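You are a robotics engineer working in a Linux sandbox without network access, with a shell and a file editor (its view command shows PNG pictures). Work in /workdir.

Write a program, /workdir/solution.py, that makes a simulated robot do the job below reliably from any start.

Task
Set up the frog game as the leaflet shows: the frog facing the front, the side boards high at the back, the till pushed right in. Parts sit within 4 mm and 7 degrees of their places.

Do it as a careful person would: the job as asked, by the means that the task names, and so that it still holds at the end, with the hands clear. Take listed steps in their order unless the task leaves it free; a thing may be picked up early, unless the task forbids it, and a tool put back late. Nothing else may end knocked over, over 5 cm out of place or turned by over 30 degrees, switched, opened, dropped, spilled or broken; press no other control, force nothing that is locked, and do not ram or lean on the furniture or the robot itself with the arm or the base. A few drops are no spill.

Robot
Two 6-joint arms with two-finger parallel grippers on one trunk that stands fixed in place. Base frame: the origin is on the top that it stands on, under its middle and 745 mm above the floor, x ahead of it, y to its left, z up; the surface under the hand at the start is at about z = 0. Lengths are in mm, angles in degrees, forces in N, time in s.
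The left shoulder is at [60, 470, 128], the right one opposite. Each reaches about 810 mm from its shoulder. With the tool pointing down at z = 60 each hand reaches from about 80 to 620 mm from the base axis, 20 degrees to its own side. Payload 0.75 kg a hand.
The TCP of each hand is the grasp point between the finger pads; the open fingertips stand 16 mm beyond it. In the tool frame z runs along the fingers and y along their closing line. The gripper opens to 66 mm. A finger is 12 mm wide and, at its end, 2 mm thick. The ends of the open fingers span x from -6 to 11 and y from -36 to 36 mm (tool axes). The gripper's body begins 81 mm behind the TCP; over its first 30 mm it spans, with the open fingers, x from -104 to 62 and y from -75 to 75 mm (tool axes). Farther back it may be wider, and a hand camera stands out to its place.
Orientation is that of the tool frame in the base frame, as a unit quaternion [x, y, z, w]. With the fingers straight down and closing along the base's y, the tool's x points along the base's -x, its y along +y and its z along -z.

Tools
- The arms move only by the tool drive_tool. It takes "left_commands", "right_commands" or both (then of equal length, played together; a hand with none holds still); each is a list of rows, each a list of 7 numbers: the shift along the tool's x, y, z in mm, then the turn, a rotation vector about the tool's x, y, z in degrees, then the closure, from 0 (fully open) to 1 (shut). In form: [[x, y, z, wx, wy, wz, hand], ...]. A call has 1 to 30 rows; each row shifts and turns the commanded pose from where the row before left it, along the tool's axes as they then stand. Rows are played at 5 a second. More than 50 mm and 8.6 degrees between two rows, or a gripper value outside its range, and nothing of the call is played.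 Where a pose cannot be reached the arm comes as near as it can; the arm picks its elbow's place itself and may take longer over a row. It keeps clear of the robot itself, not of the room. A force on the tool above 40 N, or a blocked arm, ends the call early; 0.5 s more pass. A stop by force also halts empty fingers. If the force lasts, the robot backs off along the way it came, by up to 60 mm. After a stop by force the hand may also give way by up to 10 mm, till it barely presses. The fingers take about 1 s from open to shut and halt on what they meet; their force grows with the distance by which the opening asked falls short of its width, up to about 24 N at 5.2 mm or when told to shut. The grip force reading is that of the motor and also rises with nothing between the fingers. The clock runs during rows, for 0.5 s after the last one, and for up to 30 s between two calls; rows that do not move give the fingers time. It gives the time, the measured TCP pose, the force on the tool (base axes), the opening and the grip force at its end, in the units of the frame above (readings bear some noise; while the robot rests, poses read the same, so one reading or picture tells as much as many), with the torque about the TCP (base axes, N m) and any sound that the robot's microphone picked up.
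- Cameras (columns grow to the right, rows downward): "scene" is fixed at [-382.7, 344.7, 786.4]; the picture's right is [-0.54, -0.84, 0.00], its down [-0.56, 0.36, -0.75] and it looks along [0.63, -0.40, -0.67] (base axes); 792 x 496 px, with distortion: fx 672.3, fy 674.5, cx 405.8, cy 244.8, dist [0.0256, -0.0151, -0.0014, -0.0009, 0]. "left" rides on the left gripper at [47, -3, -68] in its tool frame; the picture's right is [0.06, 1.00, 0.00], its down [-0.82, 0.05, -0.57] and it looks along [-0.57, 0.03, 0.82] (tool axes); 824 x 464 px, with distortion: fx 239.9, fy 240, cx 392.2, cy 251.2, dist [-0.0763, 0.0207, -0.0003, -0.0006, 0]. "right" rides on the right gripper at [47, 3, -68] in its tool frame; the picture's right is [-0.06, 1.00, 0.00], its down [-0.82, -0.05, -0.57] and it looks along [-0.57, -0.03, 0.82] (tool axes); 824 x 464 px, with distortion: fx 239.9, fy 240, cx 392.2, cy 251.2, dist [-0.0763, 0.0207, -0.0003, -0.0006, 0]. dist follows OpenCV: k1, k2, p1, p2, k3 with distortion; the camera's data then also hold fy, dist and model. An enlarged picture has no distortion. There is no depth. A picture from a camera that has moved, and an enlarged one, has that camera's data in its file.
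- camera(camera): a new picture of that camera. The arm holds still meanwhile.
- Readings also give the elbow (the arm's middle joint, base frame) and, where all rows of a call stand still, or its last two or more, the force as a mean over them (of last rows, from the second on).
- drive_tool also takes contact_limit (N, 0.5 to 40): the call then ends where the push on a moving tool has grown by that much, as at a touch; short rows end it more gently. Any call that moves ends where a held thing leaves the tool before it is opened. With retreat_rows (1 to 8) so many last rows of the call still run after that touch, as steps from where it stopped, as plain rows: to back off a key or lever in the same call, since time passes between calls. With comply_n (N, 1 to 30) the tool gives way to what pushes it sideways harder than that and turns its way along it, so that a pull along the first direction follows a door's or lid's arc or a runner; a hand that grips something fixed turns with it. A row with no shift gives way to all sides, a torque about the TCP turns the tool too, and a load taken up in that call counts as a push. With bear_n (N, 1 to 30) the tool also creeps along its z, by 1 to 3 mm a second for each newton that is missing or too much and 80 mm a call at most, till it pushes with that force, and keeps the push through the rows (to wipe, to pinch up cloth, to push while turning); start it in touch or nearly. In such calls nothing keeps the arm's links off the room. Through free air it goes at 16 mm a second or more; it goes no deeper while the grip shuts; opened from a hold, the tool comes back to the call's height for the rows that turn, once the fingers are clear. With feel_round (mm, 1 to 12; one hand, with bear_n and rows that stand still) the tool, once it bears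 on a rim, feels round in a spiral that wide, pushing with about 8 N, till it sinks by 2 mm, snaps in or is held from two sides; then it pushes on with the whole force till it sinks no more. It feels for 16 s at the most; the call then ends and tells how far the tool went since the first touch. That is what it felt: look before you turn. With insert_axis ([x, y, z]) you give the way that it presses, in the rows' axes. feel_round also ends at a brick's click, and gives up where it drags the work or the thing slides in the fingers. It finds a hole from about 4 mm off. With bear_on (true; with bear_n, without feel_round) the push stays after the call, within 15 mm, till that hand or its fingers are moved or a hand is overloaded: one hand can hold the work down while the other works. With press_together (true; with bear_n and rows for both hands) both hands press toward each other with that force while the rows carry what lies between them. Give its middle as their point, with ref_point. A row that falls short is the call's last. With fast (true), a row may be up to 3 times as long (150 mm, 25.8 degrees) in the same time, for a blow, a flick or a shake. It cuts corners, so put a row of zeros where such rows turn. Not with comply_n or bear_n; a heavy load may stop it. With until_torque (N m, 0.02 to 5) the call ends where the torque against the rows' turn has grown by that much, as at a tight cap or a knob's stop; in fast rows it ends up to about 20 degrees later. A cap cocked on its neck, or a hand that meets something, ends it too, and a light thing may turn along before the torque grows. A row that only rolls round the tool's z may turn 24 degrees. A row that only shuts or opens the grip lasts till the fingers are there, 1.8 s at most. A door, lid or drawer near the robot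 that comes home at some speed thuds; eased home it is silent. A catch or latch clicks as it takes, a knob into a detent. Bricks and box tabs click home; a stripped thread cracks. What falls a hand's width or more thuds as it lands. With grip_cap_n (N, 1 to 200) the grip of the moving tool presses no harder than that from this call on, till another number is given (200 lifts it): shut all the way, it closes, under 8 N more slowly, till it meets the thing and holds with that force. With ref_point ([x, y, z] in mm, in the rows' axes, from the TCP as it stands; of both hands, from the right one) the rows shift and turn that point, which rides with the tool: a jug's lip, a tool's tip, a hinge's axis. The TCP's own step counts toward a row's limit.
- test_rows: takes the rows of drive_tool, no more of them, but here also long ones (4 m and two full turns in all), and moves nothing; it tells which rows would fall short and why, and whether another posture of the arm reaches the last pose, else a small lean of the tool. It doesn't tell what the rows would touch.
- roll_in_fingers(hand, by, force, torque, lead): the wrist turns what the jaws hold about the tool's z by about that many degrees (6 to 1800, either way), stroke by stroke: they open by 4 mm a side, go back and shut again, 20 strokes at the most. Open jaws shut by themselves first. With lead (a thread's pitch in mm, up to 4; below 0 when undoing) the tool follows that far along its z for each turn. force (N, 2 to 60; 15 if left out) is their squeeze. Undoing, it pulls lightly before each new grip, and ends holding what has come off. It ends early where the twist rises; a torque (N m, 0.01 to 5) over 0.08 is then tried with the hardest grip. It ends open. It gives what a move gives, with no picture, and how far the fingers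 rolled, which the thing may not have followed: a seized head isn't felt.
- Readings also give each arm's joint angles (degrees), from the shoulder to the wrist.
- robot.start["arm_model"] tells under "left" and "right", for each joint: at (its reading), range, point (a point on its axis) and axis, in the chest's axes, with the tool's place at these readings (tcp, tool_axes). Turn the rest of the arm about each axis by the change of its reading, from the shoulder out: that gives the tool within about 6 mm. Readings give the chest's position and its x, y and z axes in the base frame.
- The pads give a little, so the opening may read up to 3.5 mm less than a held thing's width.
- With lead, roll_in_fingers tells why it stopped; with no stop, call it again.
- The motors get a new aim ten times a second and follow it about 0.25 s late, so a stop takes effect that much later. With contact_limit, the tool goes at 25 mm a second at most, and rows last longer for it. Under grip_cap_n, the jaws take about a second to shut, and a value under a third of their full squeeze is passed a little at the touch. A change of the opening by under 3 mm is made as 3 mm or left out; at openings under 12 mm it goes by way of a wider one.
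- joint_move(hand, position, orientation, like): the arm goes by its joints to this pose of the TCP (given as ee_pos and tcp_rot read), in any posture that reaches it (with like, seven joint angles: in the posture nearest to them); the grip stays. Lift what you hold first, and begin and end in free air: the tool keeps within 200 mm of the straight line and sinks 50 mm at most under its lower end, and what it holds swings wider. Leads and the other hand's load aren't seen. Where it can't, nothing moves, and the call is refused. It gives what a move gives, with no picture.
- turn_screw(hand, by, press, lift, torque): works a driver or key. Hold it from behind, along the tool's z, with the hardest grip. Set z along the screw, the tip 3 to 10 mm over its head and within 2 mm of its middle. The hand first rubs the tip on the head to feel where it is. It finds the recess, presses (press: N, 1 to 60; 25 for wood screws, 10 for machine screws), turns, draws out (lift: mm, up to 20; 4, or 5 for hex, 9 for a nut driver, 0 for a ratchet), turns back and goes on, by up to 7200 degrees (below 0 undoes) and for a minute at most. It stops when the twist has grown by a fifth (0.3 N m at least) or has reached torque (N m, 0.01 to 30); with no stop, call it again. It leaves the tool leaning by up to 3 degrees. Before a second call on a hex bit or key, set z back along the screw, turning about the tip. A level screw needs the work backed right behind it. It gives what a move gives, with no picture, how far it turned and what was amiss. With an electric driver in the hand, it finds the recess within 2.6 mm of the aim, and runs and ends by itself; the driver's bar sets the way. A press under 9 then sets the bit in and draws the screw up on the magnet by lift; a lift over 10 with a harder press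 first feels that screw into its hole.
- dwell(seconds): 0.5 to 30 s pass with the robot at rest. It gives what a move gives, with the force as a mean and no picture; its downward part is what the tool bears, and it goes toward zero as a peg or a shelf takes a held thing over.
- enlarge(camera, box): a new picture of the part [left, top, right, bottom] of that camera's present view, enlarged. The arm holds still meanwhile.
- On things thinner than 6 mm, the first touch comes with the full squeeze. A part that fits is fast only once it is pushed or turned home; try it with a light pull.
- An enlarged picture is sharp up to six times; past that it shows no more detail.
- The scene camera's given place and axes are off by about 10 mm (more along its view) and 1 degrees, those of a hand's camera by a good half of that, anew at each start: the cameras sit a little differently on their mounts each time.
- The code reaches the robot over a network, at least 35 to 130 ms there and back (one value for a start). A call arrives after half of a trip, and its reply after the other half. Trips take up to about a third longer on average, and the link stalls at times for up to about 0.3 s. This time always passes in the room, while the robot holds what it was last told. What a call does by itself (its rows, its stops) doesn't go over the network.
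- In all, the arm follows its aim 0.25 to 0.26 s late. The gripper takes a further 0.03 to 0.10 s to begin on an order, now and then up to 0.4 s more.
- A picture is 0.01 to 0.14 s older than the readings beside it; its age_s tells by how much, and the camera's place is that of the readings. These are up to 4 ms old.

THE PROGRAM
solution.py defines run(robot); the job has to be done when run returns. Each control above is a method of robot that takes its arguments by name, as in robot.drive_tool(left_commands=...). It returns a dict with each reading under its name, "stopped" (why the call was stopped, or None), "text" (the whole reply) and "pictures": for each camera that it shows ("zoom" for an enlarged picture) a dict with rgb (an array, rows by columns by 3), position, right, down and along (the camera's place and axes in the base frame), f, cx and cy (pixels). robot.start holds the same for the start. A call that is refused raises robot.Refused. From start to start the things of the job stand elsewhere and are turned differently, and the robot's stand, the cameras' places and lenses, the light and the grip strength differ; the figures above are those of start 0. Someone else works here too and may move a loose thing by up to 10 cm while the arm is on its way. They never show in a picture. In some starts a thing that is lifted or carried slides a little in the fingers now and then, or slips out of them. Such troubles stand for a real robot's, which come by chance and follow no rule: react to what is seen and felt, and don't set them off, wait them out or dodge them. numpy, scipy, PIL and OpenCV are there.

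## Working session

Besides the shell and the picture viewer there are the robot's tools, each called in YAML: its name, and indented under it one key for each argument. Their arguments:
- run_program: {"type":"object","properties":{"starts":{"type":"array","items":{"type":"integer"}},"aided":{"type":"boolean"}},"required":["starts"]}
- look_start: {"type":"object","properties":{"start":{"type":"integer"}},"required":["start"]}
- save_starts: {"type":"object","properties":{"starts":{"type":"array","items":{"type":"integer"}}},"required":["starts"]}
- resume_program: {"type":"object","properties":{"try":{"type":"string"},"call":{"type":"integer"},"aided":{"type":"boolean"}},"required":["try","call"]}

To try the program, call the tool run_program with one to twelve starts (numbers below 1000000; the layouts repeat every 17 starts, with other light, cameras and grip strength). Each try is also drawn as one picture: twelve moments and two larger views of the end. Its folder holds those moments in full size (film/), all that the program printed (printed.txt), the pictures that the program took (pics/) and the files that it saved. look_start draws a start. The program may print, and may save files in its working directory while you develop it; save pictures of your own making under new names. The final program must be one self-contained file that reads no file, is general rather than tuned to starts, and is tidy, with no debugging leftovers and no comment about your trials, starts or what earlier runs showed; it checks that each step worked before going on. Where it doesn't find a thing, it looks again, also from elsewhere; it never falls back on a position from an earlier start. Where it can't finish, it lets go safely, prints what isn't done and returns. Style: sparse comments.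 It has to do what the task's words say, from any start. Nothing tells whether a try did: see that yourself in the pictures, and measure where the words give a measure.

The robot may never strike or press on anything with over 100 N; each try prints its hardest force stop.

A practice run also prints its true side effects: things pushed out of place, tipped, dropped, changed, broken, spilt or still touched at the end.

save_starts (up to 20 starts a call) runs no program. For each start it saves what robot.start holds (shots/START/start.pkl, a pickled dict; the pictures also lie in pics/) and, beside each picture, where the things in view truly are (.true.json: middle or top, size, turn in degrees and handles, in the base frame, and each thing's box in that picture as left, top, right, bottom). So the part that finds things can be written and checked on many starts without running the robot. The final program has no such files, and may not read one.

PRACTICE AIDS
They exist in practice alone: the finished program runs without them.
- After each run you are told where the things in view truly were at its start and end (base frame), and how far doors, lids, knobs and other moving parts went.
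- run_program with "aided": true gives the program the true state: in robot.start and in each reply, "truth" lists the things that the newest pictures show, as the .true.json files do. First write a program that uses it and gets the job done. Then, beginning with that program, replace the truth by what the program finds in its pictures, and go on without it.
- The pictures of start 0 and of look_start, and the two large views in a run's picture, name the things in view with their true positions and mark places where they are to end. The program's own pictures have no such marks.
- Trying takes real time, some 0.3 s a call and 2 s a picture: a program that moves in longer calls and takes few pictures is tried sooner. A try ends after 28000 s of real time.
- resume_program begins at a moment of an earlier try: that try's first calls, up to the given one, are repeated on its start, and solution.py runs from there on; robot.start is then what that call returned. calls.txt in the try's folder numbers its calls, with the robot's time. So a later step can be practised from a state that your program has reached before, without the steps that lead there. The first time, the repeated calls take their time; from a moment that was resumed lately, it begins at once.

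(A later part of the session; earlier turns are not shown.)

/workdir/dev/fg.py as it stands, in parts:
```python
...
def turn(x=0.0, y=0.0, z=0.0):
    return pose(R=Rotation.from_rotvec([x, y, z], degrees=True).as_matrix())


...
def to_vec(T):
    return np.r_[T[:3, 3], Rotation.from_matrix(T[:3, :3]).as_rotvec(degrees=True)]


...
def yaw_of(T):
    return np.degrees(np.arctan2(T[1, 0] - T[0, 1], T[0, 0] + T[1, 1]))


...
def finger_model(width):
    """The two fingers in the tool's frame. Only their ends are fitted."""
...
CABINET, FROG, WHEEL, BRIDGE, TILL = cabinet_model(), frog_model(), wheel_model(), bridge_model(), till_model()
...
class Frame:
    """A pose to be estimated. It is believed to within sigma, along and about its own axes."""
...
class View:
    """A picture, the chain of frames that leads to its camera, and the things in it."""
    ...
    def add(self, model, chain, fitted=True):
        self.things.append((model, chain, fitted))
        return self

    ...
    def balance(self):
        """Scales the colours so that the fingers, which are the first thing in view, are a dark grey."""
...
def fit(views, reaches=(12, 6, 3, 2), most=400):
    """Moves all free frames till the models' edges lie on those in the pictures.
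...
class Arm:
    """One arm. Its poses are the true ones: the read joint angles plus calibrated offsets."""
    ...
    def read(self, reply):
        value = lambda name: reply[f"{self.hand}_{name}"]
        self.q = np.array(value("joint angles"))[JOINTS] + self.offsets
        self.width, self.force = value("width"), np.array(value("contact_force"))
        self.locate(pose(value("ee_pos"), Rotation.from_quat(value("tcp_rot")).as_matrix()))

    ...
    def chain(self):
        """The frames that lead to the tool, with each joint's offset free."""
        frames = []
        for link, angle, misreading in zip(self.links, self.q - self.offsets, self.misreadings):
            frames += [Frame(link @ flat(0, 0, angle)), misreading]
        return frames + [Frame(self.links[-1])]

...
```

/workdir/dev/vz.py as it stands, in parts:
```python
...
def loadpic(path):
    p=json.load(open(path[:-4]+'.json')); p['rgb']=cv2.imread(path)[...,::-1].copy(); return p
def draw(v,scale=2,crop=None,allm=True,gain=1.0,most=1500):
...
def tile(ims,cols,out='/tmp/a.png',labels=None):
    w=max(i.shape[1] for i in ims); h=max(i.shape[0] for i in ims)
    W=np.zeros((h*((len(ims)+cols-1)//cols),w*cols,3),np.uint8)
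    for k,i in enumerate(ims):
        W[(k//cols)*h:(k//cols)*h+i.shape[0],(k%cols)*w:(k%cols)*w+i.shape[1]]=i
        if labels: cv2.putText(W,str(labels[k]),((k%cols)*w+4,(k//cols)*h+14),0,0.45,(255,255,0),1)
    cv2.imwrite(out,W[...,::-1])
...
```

run_program:
  starts: [17,36,54,72,90,108,126,144,162,180,198,216]
  aided: true

```text
start 17: the program ran to its end; ended at 315 s after 118 calls; force stops 0; side effects: none; picture: runs/015_start17/film.png
truly, at the start (base frame, mm): frog game cabinet middle [198.0, -11.0, 48.0], turned -83.0 degrees; arched back board middle [277.0, 202.0, 66.0], turned 3.0 degrees; sloping side board middle [273.0, 286.0, 46.0], turned 3.0 degrees; little bridge middle [305.0, -323.0, 19.0], turned -124.0 degrees; sloping side board middle [275.0, 244.0, 46.0], turned 3.0 degrees; little bridge middle [325.0, -454.0, 19.0], turned -64.0 degrees; brass frog middle [340.0, -219.0, 29.0], turned -60.0 degrees; paddle wheel middle [270.0, -449.0, 15.0], turned -2.0 degrees; token till middle [80.0, -266.0, 21.0], turned -128.0 degrees; board rest middle [275.0, 244.0, 12.0], turned -87.0 degrees; game leaflet middle [518.0, -433.0, 133.0], turned -86.0 degrees; brass polish tin middle [565.0, 470.0, 55.0], turned -80.0 degrees
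truly, at the end (base frame, mm): frog game cabinet middle [198.0, -11.0, 48.0], turned -83.0 degrees; arched back board middle [277.0, 202.0, 66.0], turned 3.0 degrees; sloping side board middle [273.0, 286.0, 46.0], turned 3.0 degrees; little bridge middle [305.0, -323.0, 19.0], turned -124.0 degrees; sloping side board middle [275.0, 244.0, 46.0], turned 3.0 degrees; little bridge middle [325.0, -454.0, 19.0], turned -64.0 degrees; brass frog middle [340.0, -219.0, 29.0], turned -60.0 degrees; paddle wheel middle [270.0, -449.0, 15.0], turned -2.0 degrees; token till middle [80.0, -266.0, 21.0], turned -128.0 degrees; board rest middle [275.0, 244.0, 12.0], turned -87.0 degrees; game leaflet middle [518.0, -433.0, 133.0], turned -86.0 degrees; brass polish tin middle [565.0, 470.0, 55.0], turned -80.0 degrees
cab [10.24  0.62 -0.09] -0.47 84 112.7
216 314.5 118

start 36: the program ran to its end; ended at 298 s after 115 calls; force stops 0; side effects: none; picture: runs/015_start36/film.png
truly, at the start (base frame, mm): frog game cabinet middle [229.0, -12.0, 48.0], turned -71.0 degrees; arched back board middle [342.0, 241.0, 66.0], turned -20.0 degrees; sloping side board middle [370.0, 320.0, 46.0], turned -20.0 degrees; little bridge middle [290.0, -332.0, 19.0], turned -82.0 degrees; sloping side board middle [356.0, 280.0, 46.0], turned -20.0 degrees; little bridge middle [328.0, -440.0, 19.0], turned -87.0 degrees; brass frog middle [363.0, -259.0, 29.0], turned -55.0 degrees; paddle wheel middle [208.0, -468.0, 15.0], turned -14.0 degrees; token till middle [157.0, -292.0, 21.0], turned -77.0 degrees; board rest middle [356.0, 280.0, 12.0], turned -110.0 degrees; game leaflet middle [544.0, -418.0, 133.0], turned -91.0 degrees
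truly, at the end (base frame, mm): frog game cabinet middle [229.0, -12.0, 48.0], turned -71.0 degrees; arched back board middle [342.0, 241.0, 66.0], turned -20.0 degrees; sloping side board middle [370.0, 320.0, 46.0], turned -20.0 degrees; little bridge middle [290.0, -332.0, 19.0], turned -82.0 degrees; sloping side board middle [356.0, 280.0, 46.0], turned -20.0 degrees; little bridge middle [328.0, -440.0, 19.0], turned -87.0 degrees; brass frog middle [363.0, -259.0, 29.0], turned -55.0 degrees; paddle wheel middle [208.0, -468.0, 15.0], turned -14.0 degrees; token till middle [157.0, -292.0, 21.0], turned -77.0 degrees; board rest middle [356.0, 280.0, 12.0], turned -110.0 degrees; brass polish tin middle [565.0, 470.0, 55.0], turned -80.0 degrees; game leaflet middle [544.0, -418.0, 133.0], turned -91.0 degrees
cab [ 1.6   0.65 -0.07] -0.15 95 114.2
213 297.9 115

start 54: the program ran to its end; ended at 287 s after 112 calls; force stops 0; side effects: none; picture: runs/015_start54/film.png
truly, at the start (base frame, mm): frog game cabinet middle [214.0, -15.0, 48.0], turned -100.0 degrees; arched back board middle [155.0, 226.0, 66.0], turned -18.0 degrees; sloping side board middle [181.0, 306.0, 46.0], turned -18.0 degrees; little bridge middle [241.0, -326.0, 19.0], turned -74.0 degrees; sloping side board middle [168.0, 266.0, 46.0], turned -18.0 degrees; little bridge middle [307.0, -379.0, 19.0], turned -118.0 degrees; brass frog middle [323.0, -254.0, 29.0], turned -79.0 degrees; paddle wheel middle [177.0, -261.0, 15.0], turned -12.0 degrees; token till middle [46.0, -265.0, 21.0], turned -118.0 degrees; board rest middle [168.0, 266.0, 12.0], turned -108.0 degrees; game leaflet middle [483.0, -415.0, 133.0], turned -91.0 degrees
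truly, at the end (base frame, mm): frog game cabinet middle [214.0, -15.0, 48.0], turned -100.0 degrees; arched back board middle [155.0, 226.0, 66.0], turned -18.0 degrees; sloping side board middle [181.0, 306.0, 46.0], turned -18.0 degrees; little bridge middle [241.0, -326.0, 19.0], turned -74.0 degrees; sloping side board middle [168.0, 266.0, 46.0], turned -18.0 degrees; little bridge middle [307.0, -379.0, 19.0], turned -118.0 degrees; brass frog middle [323.0, -254.0, 29.0], turned -79.0 degrees; paddle wheel middle [177.0, -261.0, 15.0], turned -12.0 degrees; token till middle [46.0, -265.0, 21.0], turned -118.0 degrees; board rest middle [168.0, 266.0, 12.0], turned -108.0 degrees; game leaflet middle [483.0, -415.0, 133.0], turned -91.0 degrees; brass polish tin middle [515.0, 520.0, 55.0], turned -80.0 degrees
cab [-4.42 -0.48 -0.12] -0.6 100 114.0
206 286.7 112

start 72: the program ran to its end; ended at 272 s after 111 calls; force stops 0; side effects: none; picture: runs/015_start72/film.png
truly, at the start (base frame, mm): frog game cabinet middle [199.0, -40.0, 48.0], turned -91.0 degrees; arched back board middle [400.0, 191.0, 66.0], turned 27.0 degrees; sloping side board middle [362.0, 266.0, 46.0], turned 27.0 degrees; little bridge middle [270.0, -295.0, 19.0], turned -68.0 degrees; sloping side board middle [381.0, 228.0, 46.0], turned 27.0 degrees; little bridge middle [344.0, -381.0, 19.0], turned -110.0 degrees; brass frog middle [375.0, -282.0, 29.0], turned -61.0 degrees; paddle wheel middle [253.0, -446.0, 15.0], turned -14.0 degrees; token till middle [157.0, -308.0, 21.0], turned -106.0 degrees; board rest middle [381.0, 228.0, 12.0], turned -63.0 degrees; game leaflet middle [537.0, -457.0, 133.0], turned -91.0 degrees
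truly, at the end (base frame, mm): frog game cabinet middle [199.0, -40.0, 48.0], turned -91.0 degrees; arched back board middle [400.0, 191.0, 66.0], turned 27.0 degrees; sloping side board middle [362.0, 266.0, 46.0], turned 27.0 degrees; little bridge middle [270.0, -295.0, 19.0], turned -68.0 degrees; sloping side board middle [381.0, 228.0, 46.0], turned 27.0 degrees; little bridge middle [344.0, -381.0, 19.0], turned -110.0 degrees; brass frog middle [375.0, -282.0, 29.0], turned -61.0 degrees; paddle wheel middle [253.0, -446.0, 15.0], turned -14.0 degrees; token till middle [157.0, -308.0, 21.0], turned -106.0 degrees; board rest middle [381.0, 228.0, 12.0], turned -63.0 degrees; brass polish tin middle [565.0, 470.0, 55.0], turned -80.0 degrees; game leaflet middle [537.0, -457.0, 133.0], turned -91.0 degrees
cab [-0.98  1.08  0.01] -0.0 94 112.3
196 271.7 111

start 90: the program ran to its end; ended at 286 s after 112 calls; force stops 0; side effects: none; picture: runs/015_start90/film.png
truly, at the start (base frame, mm): frog game cabinet middle [198.0, -22.0, 48.0], turned -79.0 degrees; arched back board middle [187.0, 233.0, 66.0], turned -31.0 degrees; sloping side board middle [230.0, 305.0, 46.0], turned -31.0 degrees; little bridge middle [291.0, -375.0, 19.0], turned -97.0 degrees; sloping side board middle [209.0, 269.0, 46.0], turned -31.0 degrees; little bridge middle [380.0, -441.0, 19.0], turned -64.0 degrees; brass frog middle [357.0, -271.0, 29.0], turned -112.0 degrees; paddle wheel middle [237.0, -412.0, 15.0], turned 23.0 degrees; token till middle [109.0, -315.0, 21.0], turned -116.0 degrees; game leaflet middle [541.0, -387.0, 133.0], turned -91.0 degrees; board rest middle [209.0, 269.0, 12.0], turned -121.0 degrees; brass polish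 tin middle [565.0, 470.0, 55.0], turned -80.0 degrees
truly, at the end (base frame, mm): frog game cabinet middle [198.0, -22.0, 48.0], turned -79.0 degrees; arched back board middle [187.0, 233.0, 66.0], turned -31.0 degrees; sloping side board middle [230.0, 305.0, 46.0], turned -31.0 degrees; little bridge middle [291.0, -375.0, 19.0], turned -97.0 degrees; sloping side board middle [209.0, 269.0, 46.0], turned -31.0 degrees; little bridge middle [380.0, -441.0, 19.0], turned -64.0 degrees; brass frog middle [357.0, -271.0, 29.0], turned -112.0 degrees; paddle wheel middle [237.0, -412.0, 15.0], turned 23.0 degrees; token till middle [109.0, -315.0, 21.0], turned -116.0 degrees; board rest middle [209.0, 269.0, 12.0], turned -121.0 degrees; game leaflet middle [541.0, -387.0, 133.0], turned -91.0 degrees; brass polish tin middle [565.0, 470.0, 55.0], turned -80.0 degrees
cab [ 7.81  0.48 -0.11] 0.26 89 111.5
208 286.2 112

start 108: the program ran to its end; ended at 315 s after 119 calls; force stops 0; side effects: none; picture: runs/015_start108/film.png
truly, at the start (base frame, mm): frog game cabinet middle [225.0, 16.0, 48.0], turned -82.0 degrees; arched back board middle [306.0, 236.0, 66.0], turned -10.0 degrees; sloping side board middle [320.0, 319.0, 46.0], turned -10.0 degrees; little bridge middle [235.0, -341.0, 19.0], turned -90.0 degrees; sloping side board middle [313.0, 277.0, 46.0], turned -10.0 degrees; little bridge middle [301.0, -348.0, 19.0], turned -63.0 degrees; brass frog middle [319.0, -244.0, 29.0], turned -99.0 degrees; paddle wheel middle [158.0, -340.0, 15.0], turned -15.0 degrees; token till middle [103.0, -226.0, 21.0], turned -83.0 degrees; board rest middle [313.0, 277.0, 12.0], turned -100.0 degrees; game leaflet middle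 [475.0, -392.0, 133.0], turned -90.0 degrees; brass polish tin middle [515.0, 520.0, 55.0], turned -80.0 degrees
truly, at the end (base frame, mm): frog game cabinet middle [225.0, 16.0, 48.0], turned -82.0 degrees; arched back board middle [306.0, 236.0, 66.0], turned -10.0 degrees; sloping side board middle [320.0, 319.0, 46.0], turned -10.0 degrees; little bridge middle [235.0, -341.0, 19.0], turned -90.0 degrees; sloping side board middle [313.0, 277.0, 46.0], turned -10.0 degrees; little bridge middle [301.0, -348.0, 19.0], turned -63.0 degrees; brass frog middle [319.0, -244.0, 29.0], turned -99.0 degrees; paddle wheel middle [158.0, -340.0, 15.0], turned -15.0 degrees; token till middle [103.0, -226.0, 21.0], turned -83.0 degrees; board rest middle [313.0, 277.0, 12.0], turned -100.0 degrees; game leaflet middle [475.0, -392.0, 133.0], turned -90.0 degrees; brass polish tin middle [515.0, 520.0, 55.0], turned -80.0 degrees
cab [ 7.44  2.65 -0.06] 0.26 96 113.2
223 315.1 119

start 126: the program ran to its end; ended at 308 s after 119 calls; force stops 0; side effects: none; picture: runs/015_start126/film.png
truly, at the start (base frame, mm): frog game cabinet middle [241.0, -5.0, 48.0], turned -83.0 degrees; arched back board middle [223.0, 217.0, 66.0], turned 3.0 degrees; sloping side board middle [219.0, 301.0, 46.0], turned 3.0 degrees; little bridge middle [324.0, -339.0, 19.0], turned -102.0 degrees; sloping side board middle [221.0, 259.0, 46.0], turned 3.0 degrees; little bridge middle [310.0, -451.0, 19.0], turned -77.0 degrees; brass frog middle [380.0, -208.0, 29.0], turned -77.0 degrees; paddle wheel middle [235.0, -433.0, 15.0], turned -38.0 degrees; token till middle [120.0, -280.0, 21.0], turned -105.0 degrees; board rest middle [221.0,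 259.0, 12.0], turned -87.0 degrees; game leaflet middle [539.0, -448.0, 133.0], turned -88.0 degrees; brass polish tin middle [565.0, 470.0, 55.0], turned -80.0 degrees
truly, at the end (base frame, mm): frog game cabinet middle [241.0, -5.0, 48.0], turned -83.0 degrees; arched back board middle [223.0, 217.0, 66.0], turned 3.0 degrees; sloping side board middle [219.0, 301.0, 46.0], turned 3.0 degrees; little bridge middle [324.0, -339.0, 19.0], turned -102.0 degrees; sloping side board middle [221.0, 259.0, 46.0], turned 3.0 degrees; little bridge middle [310.0, -451.0, 19.0], turned -77.0 degrees; brass frog middle [380.0, -208.0, 29.0], turned -77.0 degrees; paddle wheel middle [235.0, -433.0, 15.0], turned -38.0 degrees; token till middle [120.0, -280.0, 21.0], turned -105.0 degrees; board rest middle [221.0, 259.0, 12.0], turned -87.0 degrees; game leaflet middle [539.0, -448.0, 133.0], turned -88.0 degrees; brass polish tin middle [565.0, 470.0, 55.0], turned -80.0 degrees
cab [ 6.6  -3.86 -0.07] -0.07 90 109.7
218 308.0 119

start 144: the program ran to its end; ended at 287 s after 114 calls; force stops 0; side effects: none; picture: runs/015_start144/film.png
truly, at the start (base frame, mm): frog game cabinet middle [186.0, -78.0, 48.0], turned -92.0 degrees; arched back board middle [229.0, 171.0, 66.0], turned -14.0 degrees; sloping side board middle [248.0, 252.0, 46.0], turned -14.0 degrees; little bridge middle [115.0, -328.0, 19.0], turned -73.0 degrees; sloping side board middle [239.0, 212.0, 46.0], turned -14.0 degrees; little bridge middle [326.0, -455.0, 19.0], turned -90.0 degrees; brass frog middle [421.0, -231.0, 29.0], turned -83.0 degrees; paddle wheel middle [267.0, -502.0, 15.0], turned 5.0 degrees; token till middle [262.0, -310.0,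 21.0], turned -80.0 degrees; board rest middle [239.0, 212.0, 12.0], turned -104.0 degrees; game leaflet middle [495.0, -502.0, 133.0], turned -90.0 degrees; brass polish tin middle [515.0, 420.0, 55.0], turned -80.0 degrees
truly, at the end (base frame, mm): frog game cabinet middle [186.0, -78.0, 48.0], turned -92.0 degrees; arched back board middle [229.0, 171.0, 66.0], turned -14.0 degrees; sloping side board middle [248.0, 252.0, 46.0], turned -14.0 degrees; little bridge middle [115.0, -328.0, 19.0], turned -73.0 degrees; sloping side board middle [239.0, 212.0, 46.0], turned -14.0 degrees; little bridge middle [326.0, -455.0, 19.0], turned -90.0 degrees; brass frog middle [421.0, -231.0, 29.0], turned -83.0 degrees; paddle wheel middle [267.0, -502.0, 15.0], turned 5.0 degrees; token till middle [262.0, -310.0, 21.0], turned -80.0 degrees; board rest middle [239.0, 212.0, 12.0], turned -104.0 degrees; game leaflet middle [495.0, -502.0, 133.0], turned -90.0 degrees; brass polish tin middle [515.0, 420.0, 55.0], turned -80.0 degrees
cab [2.04 0.74 0.08] -0.96 91 111.8
207 287.1 114

start 162: the program ran to its end; ended at 284 s after 113 calls; force stops 0; side effects: none; picture: runs/015_start162/film.png
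truly, at the start (base frame, mm): frog game cabinet middle [180.0, -50.0, 48.0], turned -90.0 degrees; arched back board middle [392.0, 219.0, 66.0], turned 36.0 degrees; sloping side board middle [343.0, 287.0, 46.0], turned 36.0 degrees; little bridge middle [304.0, -407.0, 19.0], turned -86.0 degrees; sloping side board middle [368.0, 253.0, 46.0], turned 36.0 degrees; little bridge middle [323.0, -282.0, 19.0], turned -89.0 degrees; brass frog middle [370.0, -155.0, 29.0], turned -77.0 degrees; paddle wheel middle [223.0, -448.0, 15.0], turned 0.0 degrees; token till middle [188.0, -298.0, 21.0], turned -101.0 degrees; board rest middle [368.0, 253.0, 12.0], turned -54.0 degrees; game leaflet middle [530.0, -422.0, 133.0], turned -85.0 degrees
truly, at the end (base frame, mm): frog game cabinet middle [180.0, -50.0, 48.0], turned -90.0 degrees; arched back board middle [392.0, 219.0, 66.0], turned 36.0 degrees; sloping side board middle [343.0, 287.0, 46.0], turned 36.0 degrees; little bridge middle [304.0, -407.0, 19.0], turned -86.0 degrees; sloping side board middle [368.0, 253.0, 46.0], turned 36.0 degrees; little bridge middle [323.0, -282.0, 19.0], turned -89.0 degrees; brass frog middle [370.0, -155.0, 29.0], turned -77.0 degrees; paddle wheel middle [223.0, -448.0, 15.0], turned 0.0 degrees; token till middle [188.0, -298.0, 21.0], turned -101.0 degrees; board rest middle [368.0, 253.0, 12.0], turned -54.0 degrees; brass polish tin middle [565.0, 470.0, 55.0], turned -80.0 degrees; game leaflet middle [530.0, -422.0, 133.0], turned -85.0 degrees
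cab [-2.15 -2.93  0.08] 0.2 91 113.7
203 284.2 113

start 180: the program ran to its end; ended at 263 s after 110 calls; force stops 0; side effects: none; picture: runs/015_start180/film.png
truly, at the start (base frame, mm): frog game cabinet middle [210.0, -31.0, 48.0], turned -84.0 degrees; arched back board middle [336.0, 212.0, 66.0], turned 35.0 degrees; sloping side board middle [288.0, 281.0, 46.0], turned 35.0 degrees; little bridge middle [293.0, -327.0, 19.0], turned -77.0 degrees; sloping side board middle [312.0, 247.0, 46.0], turned 35.0 degrees; little bridge middle [329.0, -456.0, 19.0], turned -123.0 degrees; brass frog middle [372.0, -300.0, 29.0], turned -79.0 degrees; paddle wheel middle [215.0, -436.0, 15.0], turned 25.0 degrees; token till middle [131.0, -283.0, 21.0], turned -103.0 degrees; board rest middle [312.0, 247.0, 12.0], turned -55.0 degrees; game leaflet middle [533.0, -410.0, 133.0], turned -90.0 degrees
truly, at the end (base frame, mm): frog game cabinet middle [210.0, -31.0, 48.0], turned -84.0 degrees; arched back board middle [336.0, 212.0, 66.0], turned 35.0 degrees; sloping side board middle [288.0, 281.0, 46.0], turned 35.0 degrees; little bridge middle [293.0, -327.0, 19.0], turned -77.0 degrees; sloping side board middle [312.0, 247.0, 46.0], turned 35.0 degrees; little bridge middle [329.0, -456.0, 19.0], turned -123.0 degrees; brass frog middle [372.0, -300.0, 29.0], turned -79.0 degrees; paddle wheel middle [215.0, -436.0, 15.0], turned 25.0 degrees; token till middle [131.0, -283.0, 21.0], turned -103.0 degrees; board rest middle [312.0, 247.0, 12.0], turned -55.0 degrees; game leaflet middle [533.0, -410.0, 133.0], turned -90.0 degrees; brass polish tin middle [565.0, 470.0, 55.0], turned -80.0 degrees
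cab [ 0.28 -0.4   0.  ] 0.25 96 114.9
197 263.2 110

start 198: the program ran to its end; ended at 282 s after 112 calls; force stops 0; side effects: none; picture: runs/015_start198/film.png
truly, at the start (base frame, mm): frog game cabinet middle [234.0, -32.0, 48.0], turned -73.0 degrees; arched back board middle [405.0, 237.0, 66.0], turned -8.0 degrees; sloping side board middle [417.0, 320.0, 46.0], turned -8.0 degrees; little bridge middle [352.0, -303.0, 19.0], turned -84.0 degrees; sloping side board middle [411.0, 279.0, 46.0], turned -8.0 degrees; little bridge middle [413.0, -412.0, 19.0], turned -63.0 degrees; brass frog middle [423.0, -252.0, 29.0], turned -74.0 degrees; paddle wheel middle [291.0, -461.0, 15.0], turned 23.0 degrees; token till middle [230.0, -316.0, 21.0], turned -95.0 degrees; board rest middle [411.0, 279.0, 12.0], turned -98.0 degrees; game leaflet middle [589.0, -456.0, 133.0], turned -91.0 degrees
truly, at the end (base frame, mm): frog game cabinet middle [234.0, -32.0, 48.0], turned -73.0 degrees; arched back board middle [405.0, 237.0, 66.0], turned -8.0 degrees; sloping side board middle [417.0, 320.0, 46.0], turned -8.0 degrees; little bridge middle [352.0, -303.0, 19.0], turned -84.0 degrees; sloping side board middle [411.0, 279.0, 46.0], turned -8.0 degrees; little bridge middle [413.0, -412.0, 19.0], turned -63.0 degrees; brass frog middle [423.0, -252.0, 29.0], turned -74.0 degrees; paddle wheel middle [291.0, -461.0, 15.0], turned 23.0 degrees; token till middle [230.0, -316.0, 21.0], turned -95.0 degrees; board rest middle [411.0, 279.0, 12.0], turned -98.0 degrees; brass polish tin middle [615.0, 470.0, 55.0], turned -80.0 degrees; game leaflet middle [589.0, -456.0, 133.0], turned -91.0 degrees
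cab [-1.2  -0.41 -0.05] -0.46 87 113.0
199 281.8 112

start 216: the program ran to its end; ended at 278 s after 113 calls; force stops 0; side effects: none; picture: runs/015_start216/film.png
truly, at the start (base frame, mm): frog game cabinet middle [201.0, -8.0, 48.0], turned -77.0 degrees; arched back board middle [273.0, 249.0, 66.0], turned 21.0 degrees; sloping side board middle [243.0, 327.0, 46.0], turned 21.0 degrees; little bridge middle [292.0, -424.0, 19.0], turned -77.0 degrees; sloping side board middle [258.0, 288.0, 46.0], turned 21.0 degrees; little bridge middle [387.0, -322.0, 19.0], turned -69.0 degrees; brass frog middle [344.0, -229.0, 29.0], turned -63.0 degrees; paddle wheel middle [240.0, -454.0, 15.0], turned -3.0 degrees; token till middle [214.0, -258.0, 21.0], turned -95.0 degrees; board rest middle [258.0, 288.0, 12.0], turned -69.0 degrees; game leaflet middle [536.0, -386.0, 133.0], turned -92.0 degrees; brass polish tin middle [565.0, 470.0, 55.0], turned -80.0 degrees
truly, at the end (base frame, mm): frog game cabinet middle [201.0, -8.0, 48.0], turned -77.0 degrees; arched back board middle [273.0, 249.0, 66.0], turned 21.0 degrees; sloping side board middle [243.0, 327.0, 46.0], turned 21.0 degrees; little bridge middle [292.0, -424.0, 19.0], turned -77.0 degrees; sloping side board middle [258.0, 288.0, 46.0], turned 21.0 degrees; little bridge middle [387.0, -322.0, 19.0], turned -69.0 degrees; brass frog middle [344.0, -229.0, 29.0], turned -63.0 degrees; paddle wheel middle [240.0, -454.0, 15.0], turned -3.0 degrees; token till middle [214.0, -258.0, 21.0], turned -95.0 degrees; board rest middle [258.0, 288.0, 12.0], turned -69.0 degrees; game leaflet middle [536.0, -386.0, 133.0], turned -92.0 degrees; brass polish tin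 middle [565.0, 470.0, 55.0], turned -80.0 degrees
cab [-2.32 -1.69 -0.04] -0.3 84 109.5
197 277.7 113
```

```bash
cd /workdir; grep -h -A1 -E "^(right|left) " runs/015*/log.txt | grep -v '^--' | grep -v calib | cut -c1-100; grep -E "STOP|noreach" runs/015*/log.txt | cut -c1-300; grep -h calib runs/015*/log.txt | awk '{print $3}' | sort | head -8
```

```text
right [-0.46 -0.62 -0.01  2.34 -2.19 -1.48] [ 0.29 -0.16 -0.29 -0.28 -0.22 -0.06] [0.11 0.07 0.1  0.
left [ 0.18  0.03  0.53 -1.85 -2.08 -3.08] [-0.28  0.42 -0.09  0.28  0.16 -0.01] [0.11 0.08 0.11 0.0
slack [0.15 0.14 0.1  0.04 0.03 0.02]
right [-0.21  0.35 -0.23 -1.73  0.14 -0.22] [ 0.06  0.06 -0.28 -0.05 -0.06 -0.01] [0.11 0.07 0.1  0.
left [-1.76 -0.38 -0.15  4.94 -1.03 -2.49] [-0.15  0.39 -0.25  0.22  0.1   0.01] [0.1  0.08 0.1  0.0
slack [0.16 0.09 0.1  0.02 0.02 0.01]
right [ 0.46 -0.3   0.21 -0.96 -1.1   1.24] [-0.35  0.82 -0.47  0.42  0.16 -0.05] [0.15 0.09 0.13 0.
left [ 1.99  0.06 -0.3  -3.8  -1.7   3.  ] [ 0.77  0.2  -0.24  0.06 -0.45 -0.03] [0.13 0.08 0.12 0.0
slack [0.12 0.13 0.07 0.03 0.02 0.02]
right [ 2.17  0.04 -0.   -5.04 -0.72  2.26] [-0.31  0.41 -0.11  0.28  0.19 -0.  ] [0.1  0.07 0.09 0.
left [ 0.04 -0.04  0.31  0.19 -0.03  4.79] [ 0.51  0.4  -0.19  0.18 -0.26 -0.02] [0.15 0.09 0.14 0.0
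slack [0.14 0.11 0.09 0.02 0.03 0.03]
right [-0.53  0.04 -0.06  0.7  -1.8   2.29] [-0.46  0.05 -0.23 -0.08  0.27  0.01] [0.12 0.08 0.11 0.
left [ 0.77  0.34 -0.19 -2.35 -2.93  0.04] [-0.28  0.39 -0.21  0.2   0.16 -0.03] [0.15 0.09 0.13 0.0
slack [0.11 0.13 0.11 0.02 0.02 0.02]
right [ 0.43 -0.65  0.34 -0.56 -0.46  0.13] [-0.46 -0.01 -0.11 -0.1   0.29  0.05] [0.1  0.07 0.09 0.
left [-0.01 -0.2   0.05  0.6  -0.42 -1.68] [-0.1   0.01  0.01 -0.02  0.07 -0.02] [0.1  0.07 0.1  0.0
slack [0.19 0.07 0.1  0.03 0.03 0.02]
right [-0.61  0.05 -0.12  0.84  1.07  1.99] [ 0.22  0.38 -0.2   0.19 -0.15 -0.02] [0.13 0.09 0.12 0.
left [-0.66 -0.15  0.04  1.64  0.79 -1.84] [ 0.14  0.24  0.08  0.22 -0.11 -0.05] [0.09 0.06 0.08 0.0
slack [0.1  0.1  0.08 0.02 0.02 0.02]
right [-0.93 -0.37  0.4   0.29  2.42 -2.3 ] [-0.87  0.38 -0.23  0.21  0.52  0.  ] [0.11 0.07 0.09 0.
left [-0.74 -0.04 -0.47  2.57  1.36  3.56] [ 0.29 -0.11 -0.1  -0.16 -0.18 -0.03] [0.12 0.08 0.11 0.0
slack [0.14 0.09 0.18 0.02 0.02 0.01]
right [-0.1  -0.71  0.64  0.49 -1.2   3.15] [-0.11  0.26 -0.26  0.07  0.05 -0.  ] [0.13 0.09 0.12 0.
left [ 1.5   0.5  -0.15 -3.1  -1.32 -3.46] [ 1.57  0.39 -0.12  0.2  -0.85 -0.04] [0.13 0.09 0.12 0.0
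slack [0.14 0.11 0.09 0.02 0.03 0.02]
right [-0.07  0.04  0.4  -1.67  2.18 -0.5 ] [-0.39  0.26 -0.09  0.12  0.24  0.04] [0.1  0.08 0.1  0.
left [ 1.36  0.37  0.04 -2.36 -0.68 -0.5 ] [-0.07  0.47 -0.16  0.26  0.05 -0.02] [0.13 0.09 0.13 0.0
slack [0.11 0.13 0.1  0.02 0.02 0.01]
right [ 0.3   0.36 -0.53  0.13  0.46 -0.07] [ 0.05 -0.21  0.04 -0.24 -0.04 -0.01] [0.08 0.06 0.07 0.
left [-0.71 -0.12  0.16  0.6   1.34  1.94] [-0.52  0.24  0.06  0.16  0.32  0.03] [0.11 0.08 0.11 0.0
slack [0.13 0.05 0.08 0.01 0.02 0.01]
right [-1.92  0.4  -0.08  2.8  -0.23 -4.25] [ 0.4   0.34 -0.07  0.26 -0.29 -0.02] [0.1  0.07 0.09 0.
left [-0.51 -0.05  0.27  0.62 -1.77  2.73] [ 0.36  0.11 -0.13 -0.   -0.2   0.03] [0.12 0.08 0.12 0.0
slack [0.08 0.1  0.12 0.02 0.02 0.02]
0.65
0.71
0.72
0.72
0.72
0.73
0.73
0.73
```

```bash
cd /workdir
cat > dev/off.py <<'E'
from vz import *
import fg
fg.log=lambda *a: None
class Rob: pass
def load(run):
    d=pickle.load(open(run+'/data.pkl','rb')); d['run']=run; return d
def pic(d,s): return loadpic(f"{d['run']}/pics/{s['n']:03d}_{s['hand']}.png")
def arms(d):
    r=Rob(); r.start=dict(d['start'],pictures={h:loadpic(f"{d['run']}/pics/000_{h}.png") for h in ('left','right')})
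    return {h:Arm(r,h) for h in ('right','left')}
def view(d,s,final=False):
    v=View(pic(d,s),[Frame(s['T'],(0.7,0.15)),Frame(s['mount'])]); v.add(finger_model(s['width']),v.chain[:1],False); v.balance(); return v
RUNS=sorted(glob.glob('/workdir/runs/01[45]_*'))
E
ls runs/014_start1/pics | head -20 | tr '\n' ' '; cat > /tmp/u3.py <<'E'
import sys; sys.path.insert(0,'/workdir/dev')
from off import *
for run in RUNS:
    d=load(run); A=arms(d); c=[t for t in d['truth'] if 'cabinet' in t['name']][0]
    for sig in (1e-3,3):
        cab=Frame(d['C'],(1e3, 1e3, 0.3, 0.05, 0.05, 1e3)); views=[]; B={}
        for h,a in A.items():
            a.mount.T=a.mount.prior=d['mounts'][h]; B[h]=Frame(np.eye(4),(sig,1e-3))
            for f,o in zip(a.misreadings,d['offsets'][h]): f.T=turn(z=o)
            for s in d['shots']:
                if s['tag']=='calib' and s['hand']==h:
                    a.q=s['q']; tool=[B[h]]+a.chain()+[Frame(np.eye(4),(.3,.08))]
                    v=View(pic(d,s),tool+[a.mount]).add(finger_model(s['width']),tool).add(CABINET,[cab]); v.balance(); views.append(v)
        fit(views,(3,2,2),200)
        print(run[-8:],(cab.T[:2,3]-c['centre'][:2]),round(yaw_of(cab.T)-c['yaw'],1),[B[h].T[:3,3] for h in B],B['left'].spread[:3],np.array([to_vec(v.chain[-2].T) for v in views]).std(0), np.array([to_vec(f.T)[5] for f in A['right'].misreadings]))
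E
python /tmp/u3.py | sed 's/array//g'
```

```text
000_left.json 000_left.png 000_right.json 000_right.png 000_scene.json 000_scene.png 008_right.json 008_right.png 011_right.json 011_right.png 015_right.json 015_right.png 019_right.json 019_right.png 023_right.json 023_right.png 027_right.json 027_right.png 033_right.json 033_right.png Traceback (most recent call last):
  File "/tmp/u3.py", line 13, in <module>
    v=View(pic(d,s),tool+[a.mount]).add(finger_model(s['width']),tool).add(CABINET,[cab]); v.balance(); views.append(v)
           ~~~^^^^^
  File "/workdir/dev/off.py", line 7, in pic
    def pic(d,s): return loadpic(f"{d['run']}/pics/{s['n']:03d}_{s['hand']}.png")
                         ~~~~~~~^^^^^^^^^^^^^^^^^^^^^^^^^^^^^^^^^^^^^^^^^^^^^^^^^
  File "/workdir/dev/vz.py", line 6, in loadpic
    p=json.load(open(path[:-4]+'.json')); p['rgb']=cv2.imread(path)[...,::-1].copy(); return p
                ~~~~^^^^^^^^^^^^^^^^^^^
FileNotFoundError: [Errno 2] No such file or directory: '/workdir/runs/014_start1/pics/006_right.json'
```

```bash
cd /workdir; head -24 runs/014_start1/calls.txt | cut -c1-150; python -c "
import pickle; print([s['n'] for s in pickle.load(open('runs/014_start1/data.pkl','rb'))['shots']])"
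```

```text
1 0.9 s joint_move
2 4.1 s drive_tool
3 5.1 s joint_move
4 7.7 s drive_tool
5 12.1 s drive_tool
6 12.2 s camera
7 14.2 s drive_tool
8 16.2 s drive_tool
9 16.3 s camera
10 19.5 s drive_tool
11 21.5 s drive_tool
12 21.6 s camera
13 25.5 s drive_tool
14 27.4 s drive_tool
15 27.5 s camera
16 31.4 s drive_tool
17 33.4 s drive_tool
18 33.5 s camera
19 37.2 s drive_tool
20 39.2 s drive_tool
21 39.2 s camera
22 46.2 s drive_tool
23 51.0 s drive_tool
24 53.0 s drive_tool
[6, 9, 12, 15, 18, 21, 25, 29, 32, 35, 38, 41, 45, 48, 50, 52, 55, 62, 67, 72, 78, 84, 88, 90, 93, 98, 103, 109]
```

```bash
cd /workdir; python - <<'E'
s=open('dev/off.py').read()
s=s.replace("d['run']=run; return d","d['run']=run\n    for s,f in zip(d['shots'],[f for f in sorted(glob.glob(run+'/pics/*.png'),key=lambda f:int(f.split('/')[-1].split('_')[0])) if '/000_' not in f]): s['file']=f\n    return d")
s=s.replace('''loadpic(f"{d['run']}/pics/{s['n']:03d}_{s['hand']}.png")''',"loadpic(s['file'])")
open('dev/off.py','w').write(s)
E
python /tmp/u3.py | sed 's/array//g'
```

```text
4_start1 [ 3.72 -1.23] 0.0 [([-0., -0.,  0.]), ([0., 0., 0.])] [0. 0. 0.] [0.11 0.07 0.09 0.02 0.02 0.01] [ 1.11 -0.26  0.43 -2.8  -2.24 -2.02]
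4_start1 [ 3.16 -1.19] -0.1 [([-0.19, -0.37, -0.05]), ([0.19, 0.37, 0.24])] [2.98 2.29 1.35] [0.11 0.07 0.08 0.02 0.02 0.01] [ 1.18 -0.26  0.41 -2.81 -2.26 -1.87]
start108 [7.41 2.76] 0.4 [([ 0., -0.,  0.]), ([-0.,  0.,  0.])] [0. 0. 0.] [0.09 0.09 0.05 0.02 0.02 0.01] [-0.41 -0.58 -0.06  2.27 -2.17 -1.62]
start108 [7.14 2.85] 0.4 [([ 0.05, -0.21,  0.95]), ([-0.05,  0.21,  0.54])] [2.98 2.3  1.46] [0.09 0.09 0.06 0.02 0.02 0.01] [-0.35 -0.5  -0.02  2.25 -2.26 -1.56]
start126 [ 6.47 -3.58] -0.2 [([-0., -0.,  0.]), ([0., 0., 0.])] [0. 0. 0.] [0.11 0.06 0.06 0.01 0.02 0.01] [-0.16  0.34 -0.2  -1.76  0.1  -0.07]
start126 [ 4.69 -3.79] -0.2 [([-0.14, -1.04,  1.17]), ([0.14, 1.04, 0.55])] [2.98 2.3  1.53] [0.11 0.07 0.04 0.02 0.02 0.01] [ 0.08  0.44 -0.17 -1.79  0.    0.12]
start144 [3.46 0.7 ] -0.7 [([ 0.,  0., -0.]), ([-0., -0., -0.])] [0. 0. 0.] [0.09 0.09 0.04 0.02 0.02 0.01] [ 0.22 -0.15  0.   -0.93 -0.96  0.75]
start144 [4.64 0.81] -0.7 [([ 0.14,  0.75, -0.53]), ([-0.14, -0.75, -1.15])] [2.98 2.22 1.51] [0.08 0.08 0.04 0.02 0.01 0.01] [ 0.06 -0.22  0.01 -0.93 -0.91  0.63]
start162 [-0.76 -2.98] 0.4 [([-0.,  0., -0.]), ([ 0., -0.,  0.])] [0. 0. 0.] [0.12 0.08 0.06 0.02 0.02 0.01] [ 1.99  0.17 -0.18 -5.04 -0.61  1.89]
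start162 [ 1.7  -2.84] 0.2 [([-0.17,  1.54, -0.98]), ([ 0.17, -1.54,  0.19])] [2.98 2.23 1.59] [0.11 0.09 0.06 0.02 0.02 0.01] [ 1.54 -0.   -0.11 -4.97 -0.53  1.63]
_start17 [10.45  0.66] -0.4 [([ 0., -0.,  0.]), ([-0.,  0., -0.])] [0. 0. 0.] [0.09 0.12 0.07 0.02 0.02 0.01] [-0.55  0.04 -0.06  0.69 -1.8   2.18]
_start17 [9.61 0.68] -0.4 [([ 0.11, -0.38,  1.15]), ([-0.11,  0.38, -0.08])] [2.98 2.24 1.45] [0.09 0.12 0.07 0.02 0.02 0.01] [-0.42  0.12  0.03  0.68 -1.92  2.34]
start180 [ 1.35 -0.37] 0.5 [([-0., -0.,  0.]), ([ 0.,  0., -0.])] [0. 0. 0.] [0.15 0.08 0.07 0.02 0.03 0.01] [ 0.34 -0.58  0.21 -0.61 -0.4  -0.18]
start180 [ 1.65 -0.46] 0.5 [([-0.03,  0.22,  0.26]), ([ 0.03, -0.22, -1.06])] [2.98 2.24 1.38] [0.14 0.08 0.07 0.02 0.02 0.01] [ 0.29 -0.59  0.27 -0.61 -0.43 -0.32]
start198 [-0.64 -0.23] -0.4 [([-0., -0.,  0.]), ([0., 0., 0.])] [0. 0. 0.] [0.08 0.07 0.04 0.01 0.02 0.01] [-0.63  0.08 -0.19  0.79  1.07  1.92]
start198 [-1.86 -0.33] -0.4 [([-0.01, -0.64,  0.36]), ([0.01, 0.64, 0.3 ])] [2.98 2.28 1.5 ] [0.09 0.08 0.04 0.01 0.02 0.01] [-0.47  0.12 -0.18  0.79  1.04  2.11]
start216 [-2.34 -1.46] -0.3 [([ 0., -0.,  0.]), ([-0.,  0., -0.])] [0. 0. 0.] [0.11 0.07 0.09 0.02 0.02 0.01] [-0.89 -0.35  0.38  0.24  2.4  -2.26]
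start216 [-5.63 -1.49] -0.4 [([ 0.01, -1.66,  0.11]), ([-0.01,  1.66, -0.42])] [2.98 2.26 1.5 ] [0.12 0.07 0.08 0.02 0.02 0.01] [-0.4  -0.33  0.34  0.18  2.33 -1.68]
_start36 [2.   0.59] -0.1 [([0., 0., 0.]), ([-0., -0.,  0.])] [0. 0. 0.] [0.11 0.07 0.06 0.02 0.02 0.01] [-0.14 -0.68  0.59  0.47 -1.16  3.07]
_start36 [2.31 0.65] -0.0 [([0.14, 0.27, 0.85]), ([-0.14, -0.27,  0.27])] [2.98 2.3  1.52] [0.11 0.08 0.06 0.02 0.02 0.01] [-0.18 -0.61  0.64  0.48 -1.21  3.01]
_start54 [-5.68 -0.54] -0.6 [([0., 0., 0.]), ([-0., -0.,  0.])] [0. 0. 0.] [0.07 0.1  0.07 0.02 0.01 0.01] [ 0.04 -0.02  0.5  -1.64  2.15 -0.39]
_start54 [-4.57 -0.5 ] -0.5 [([0.12, 0.59, 2.1 ]), ([-0.12, -0.59,  0.78])] [2.98 2.28 1.58] [0.08 0.11 0.06 0.02 0.02 0.01] [-0.07  0.12  0.65 -1.67  2.01 -0.59]
_start72 [-0.75  1.01] -0.0 [([-0., -0., -0.]), ([0., 0., 0.])] [0. 0. 0.] [0.1  0.04 0.04 0.01 0.02 0.01] [ 0.26  0.34 -0.51  0.14  0.44 -0.11]
_start72 [-1.12  0.95] -0.0 [([-0.08, -0.27, -0.16]), ([0.08, 0.27, 0.07])] [2.98 2.25 1.46] [0.1  0.04 0.04 0.01 0.02 0.01] [ 0.31  0.34 -0.54  0.14  0.45 -0.07]
_start90 [6.94 0.53] 0.3 [([ 0., -0.,  0.]), ([-0.,  0.,  0.])] [0. 0. 0.] [0.06 0.07 0.07 0.02 0.01 0.01] [-1.89  0.32  0.05  2.88 -0.29 -4.27]
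_start90 [4.42 0.31] 0.3 [([ 0.12, -1.47,  1.14]), ([-0.12,  1.47,  0.67])] [2.98 2.25 1.41] [0.09 0.06 0.05 0.02 0.02 0.01] [-1.48  0.43  0.08  2.81 -0.41 -3.87]
```

```bash
cd /workdir; cat > /tmp/u4.py <<'E'
import sys; sys.path.insert(0,'/workdir/dev')
from off import *
ims=[]
for run in (RUNS[5],RUNS[3]):
    d=load(run)
    S=[s for s in d['shots'] if s['tag']=='area']
    ims+=[draw(view(d,s),1,[0,0,824,330]) for s in S]
tile(ims,2)
E
python /tmp/u4.py
```

```text
(no output)
```

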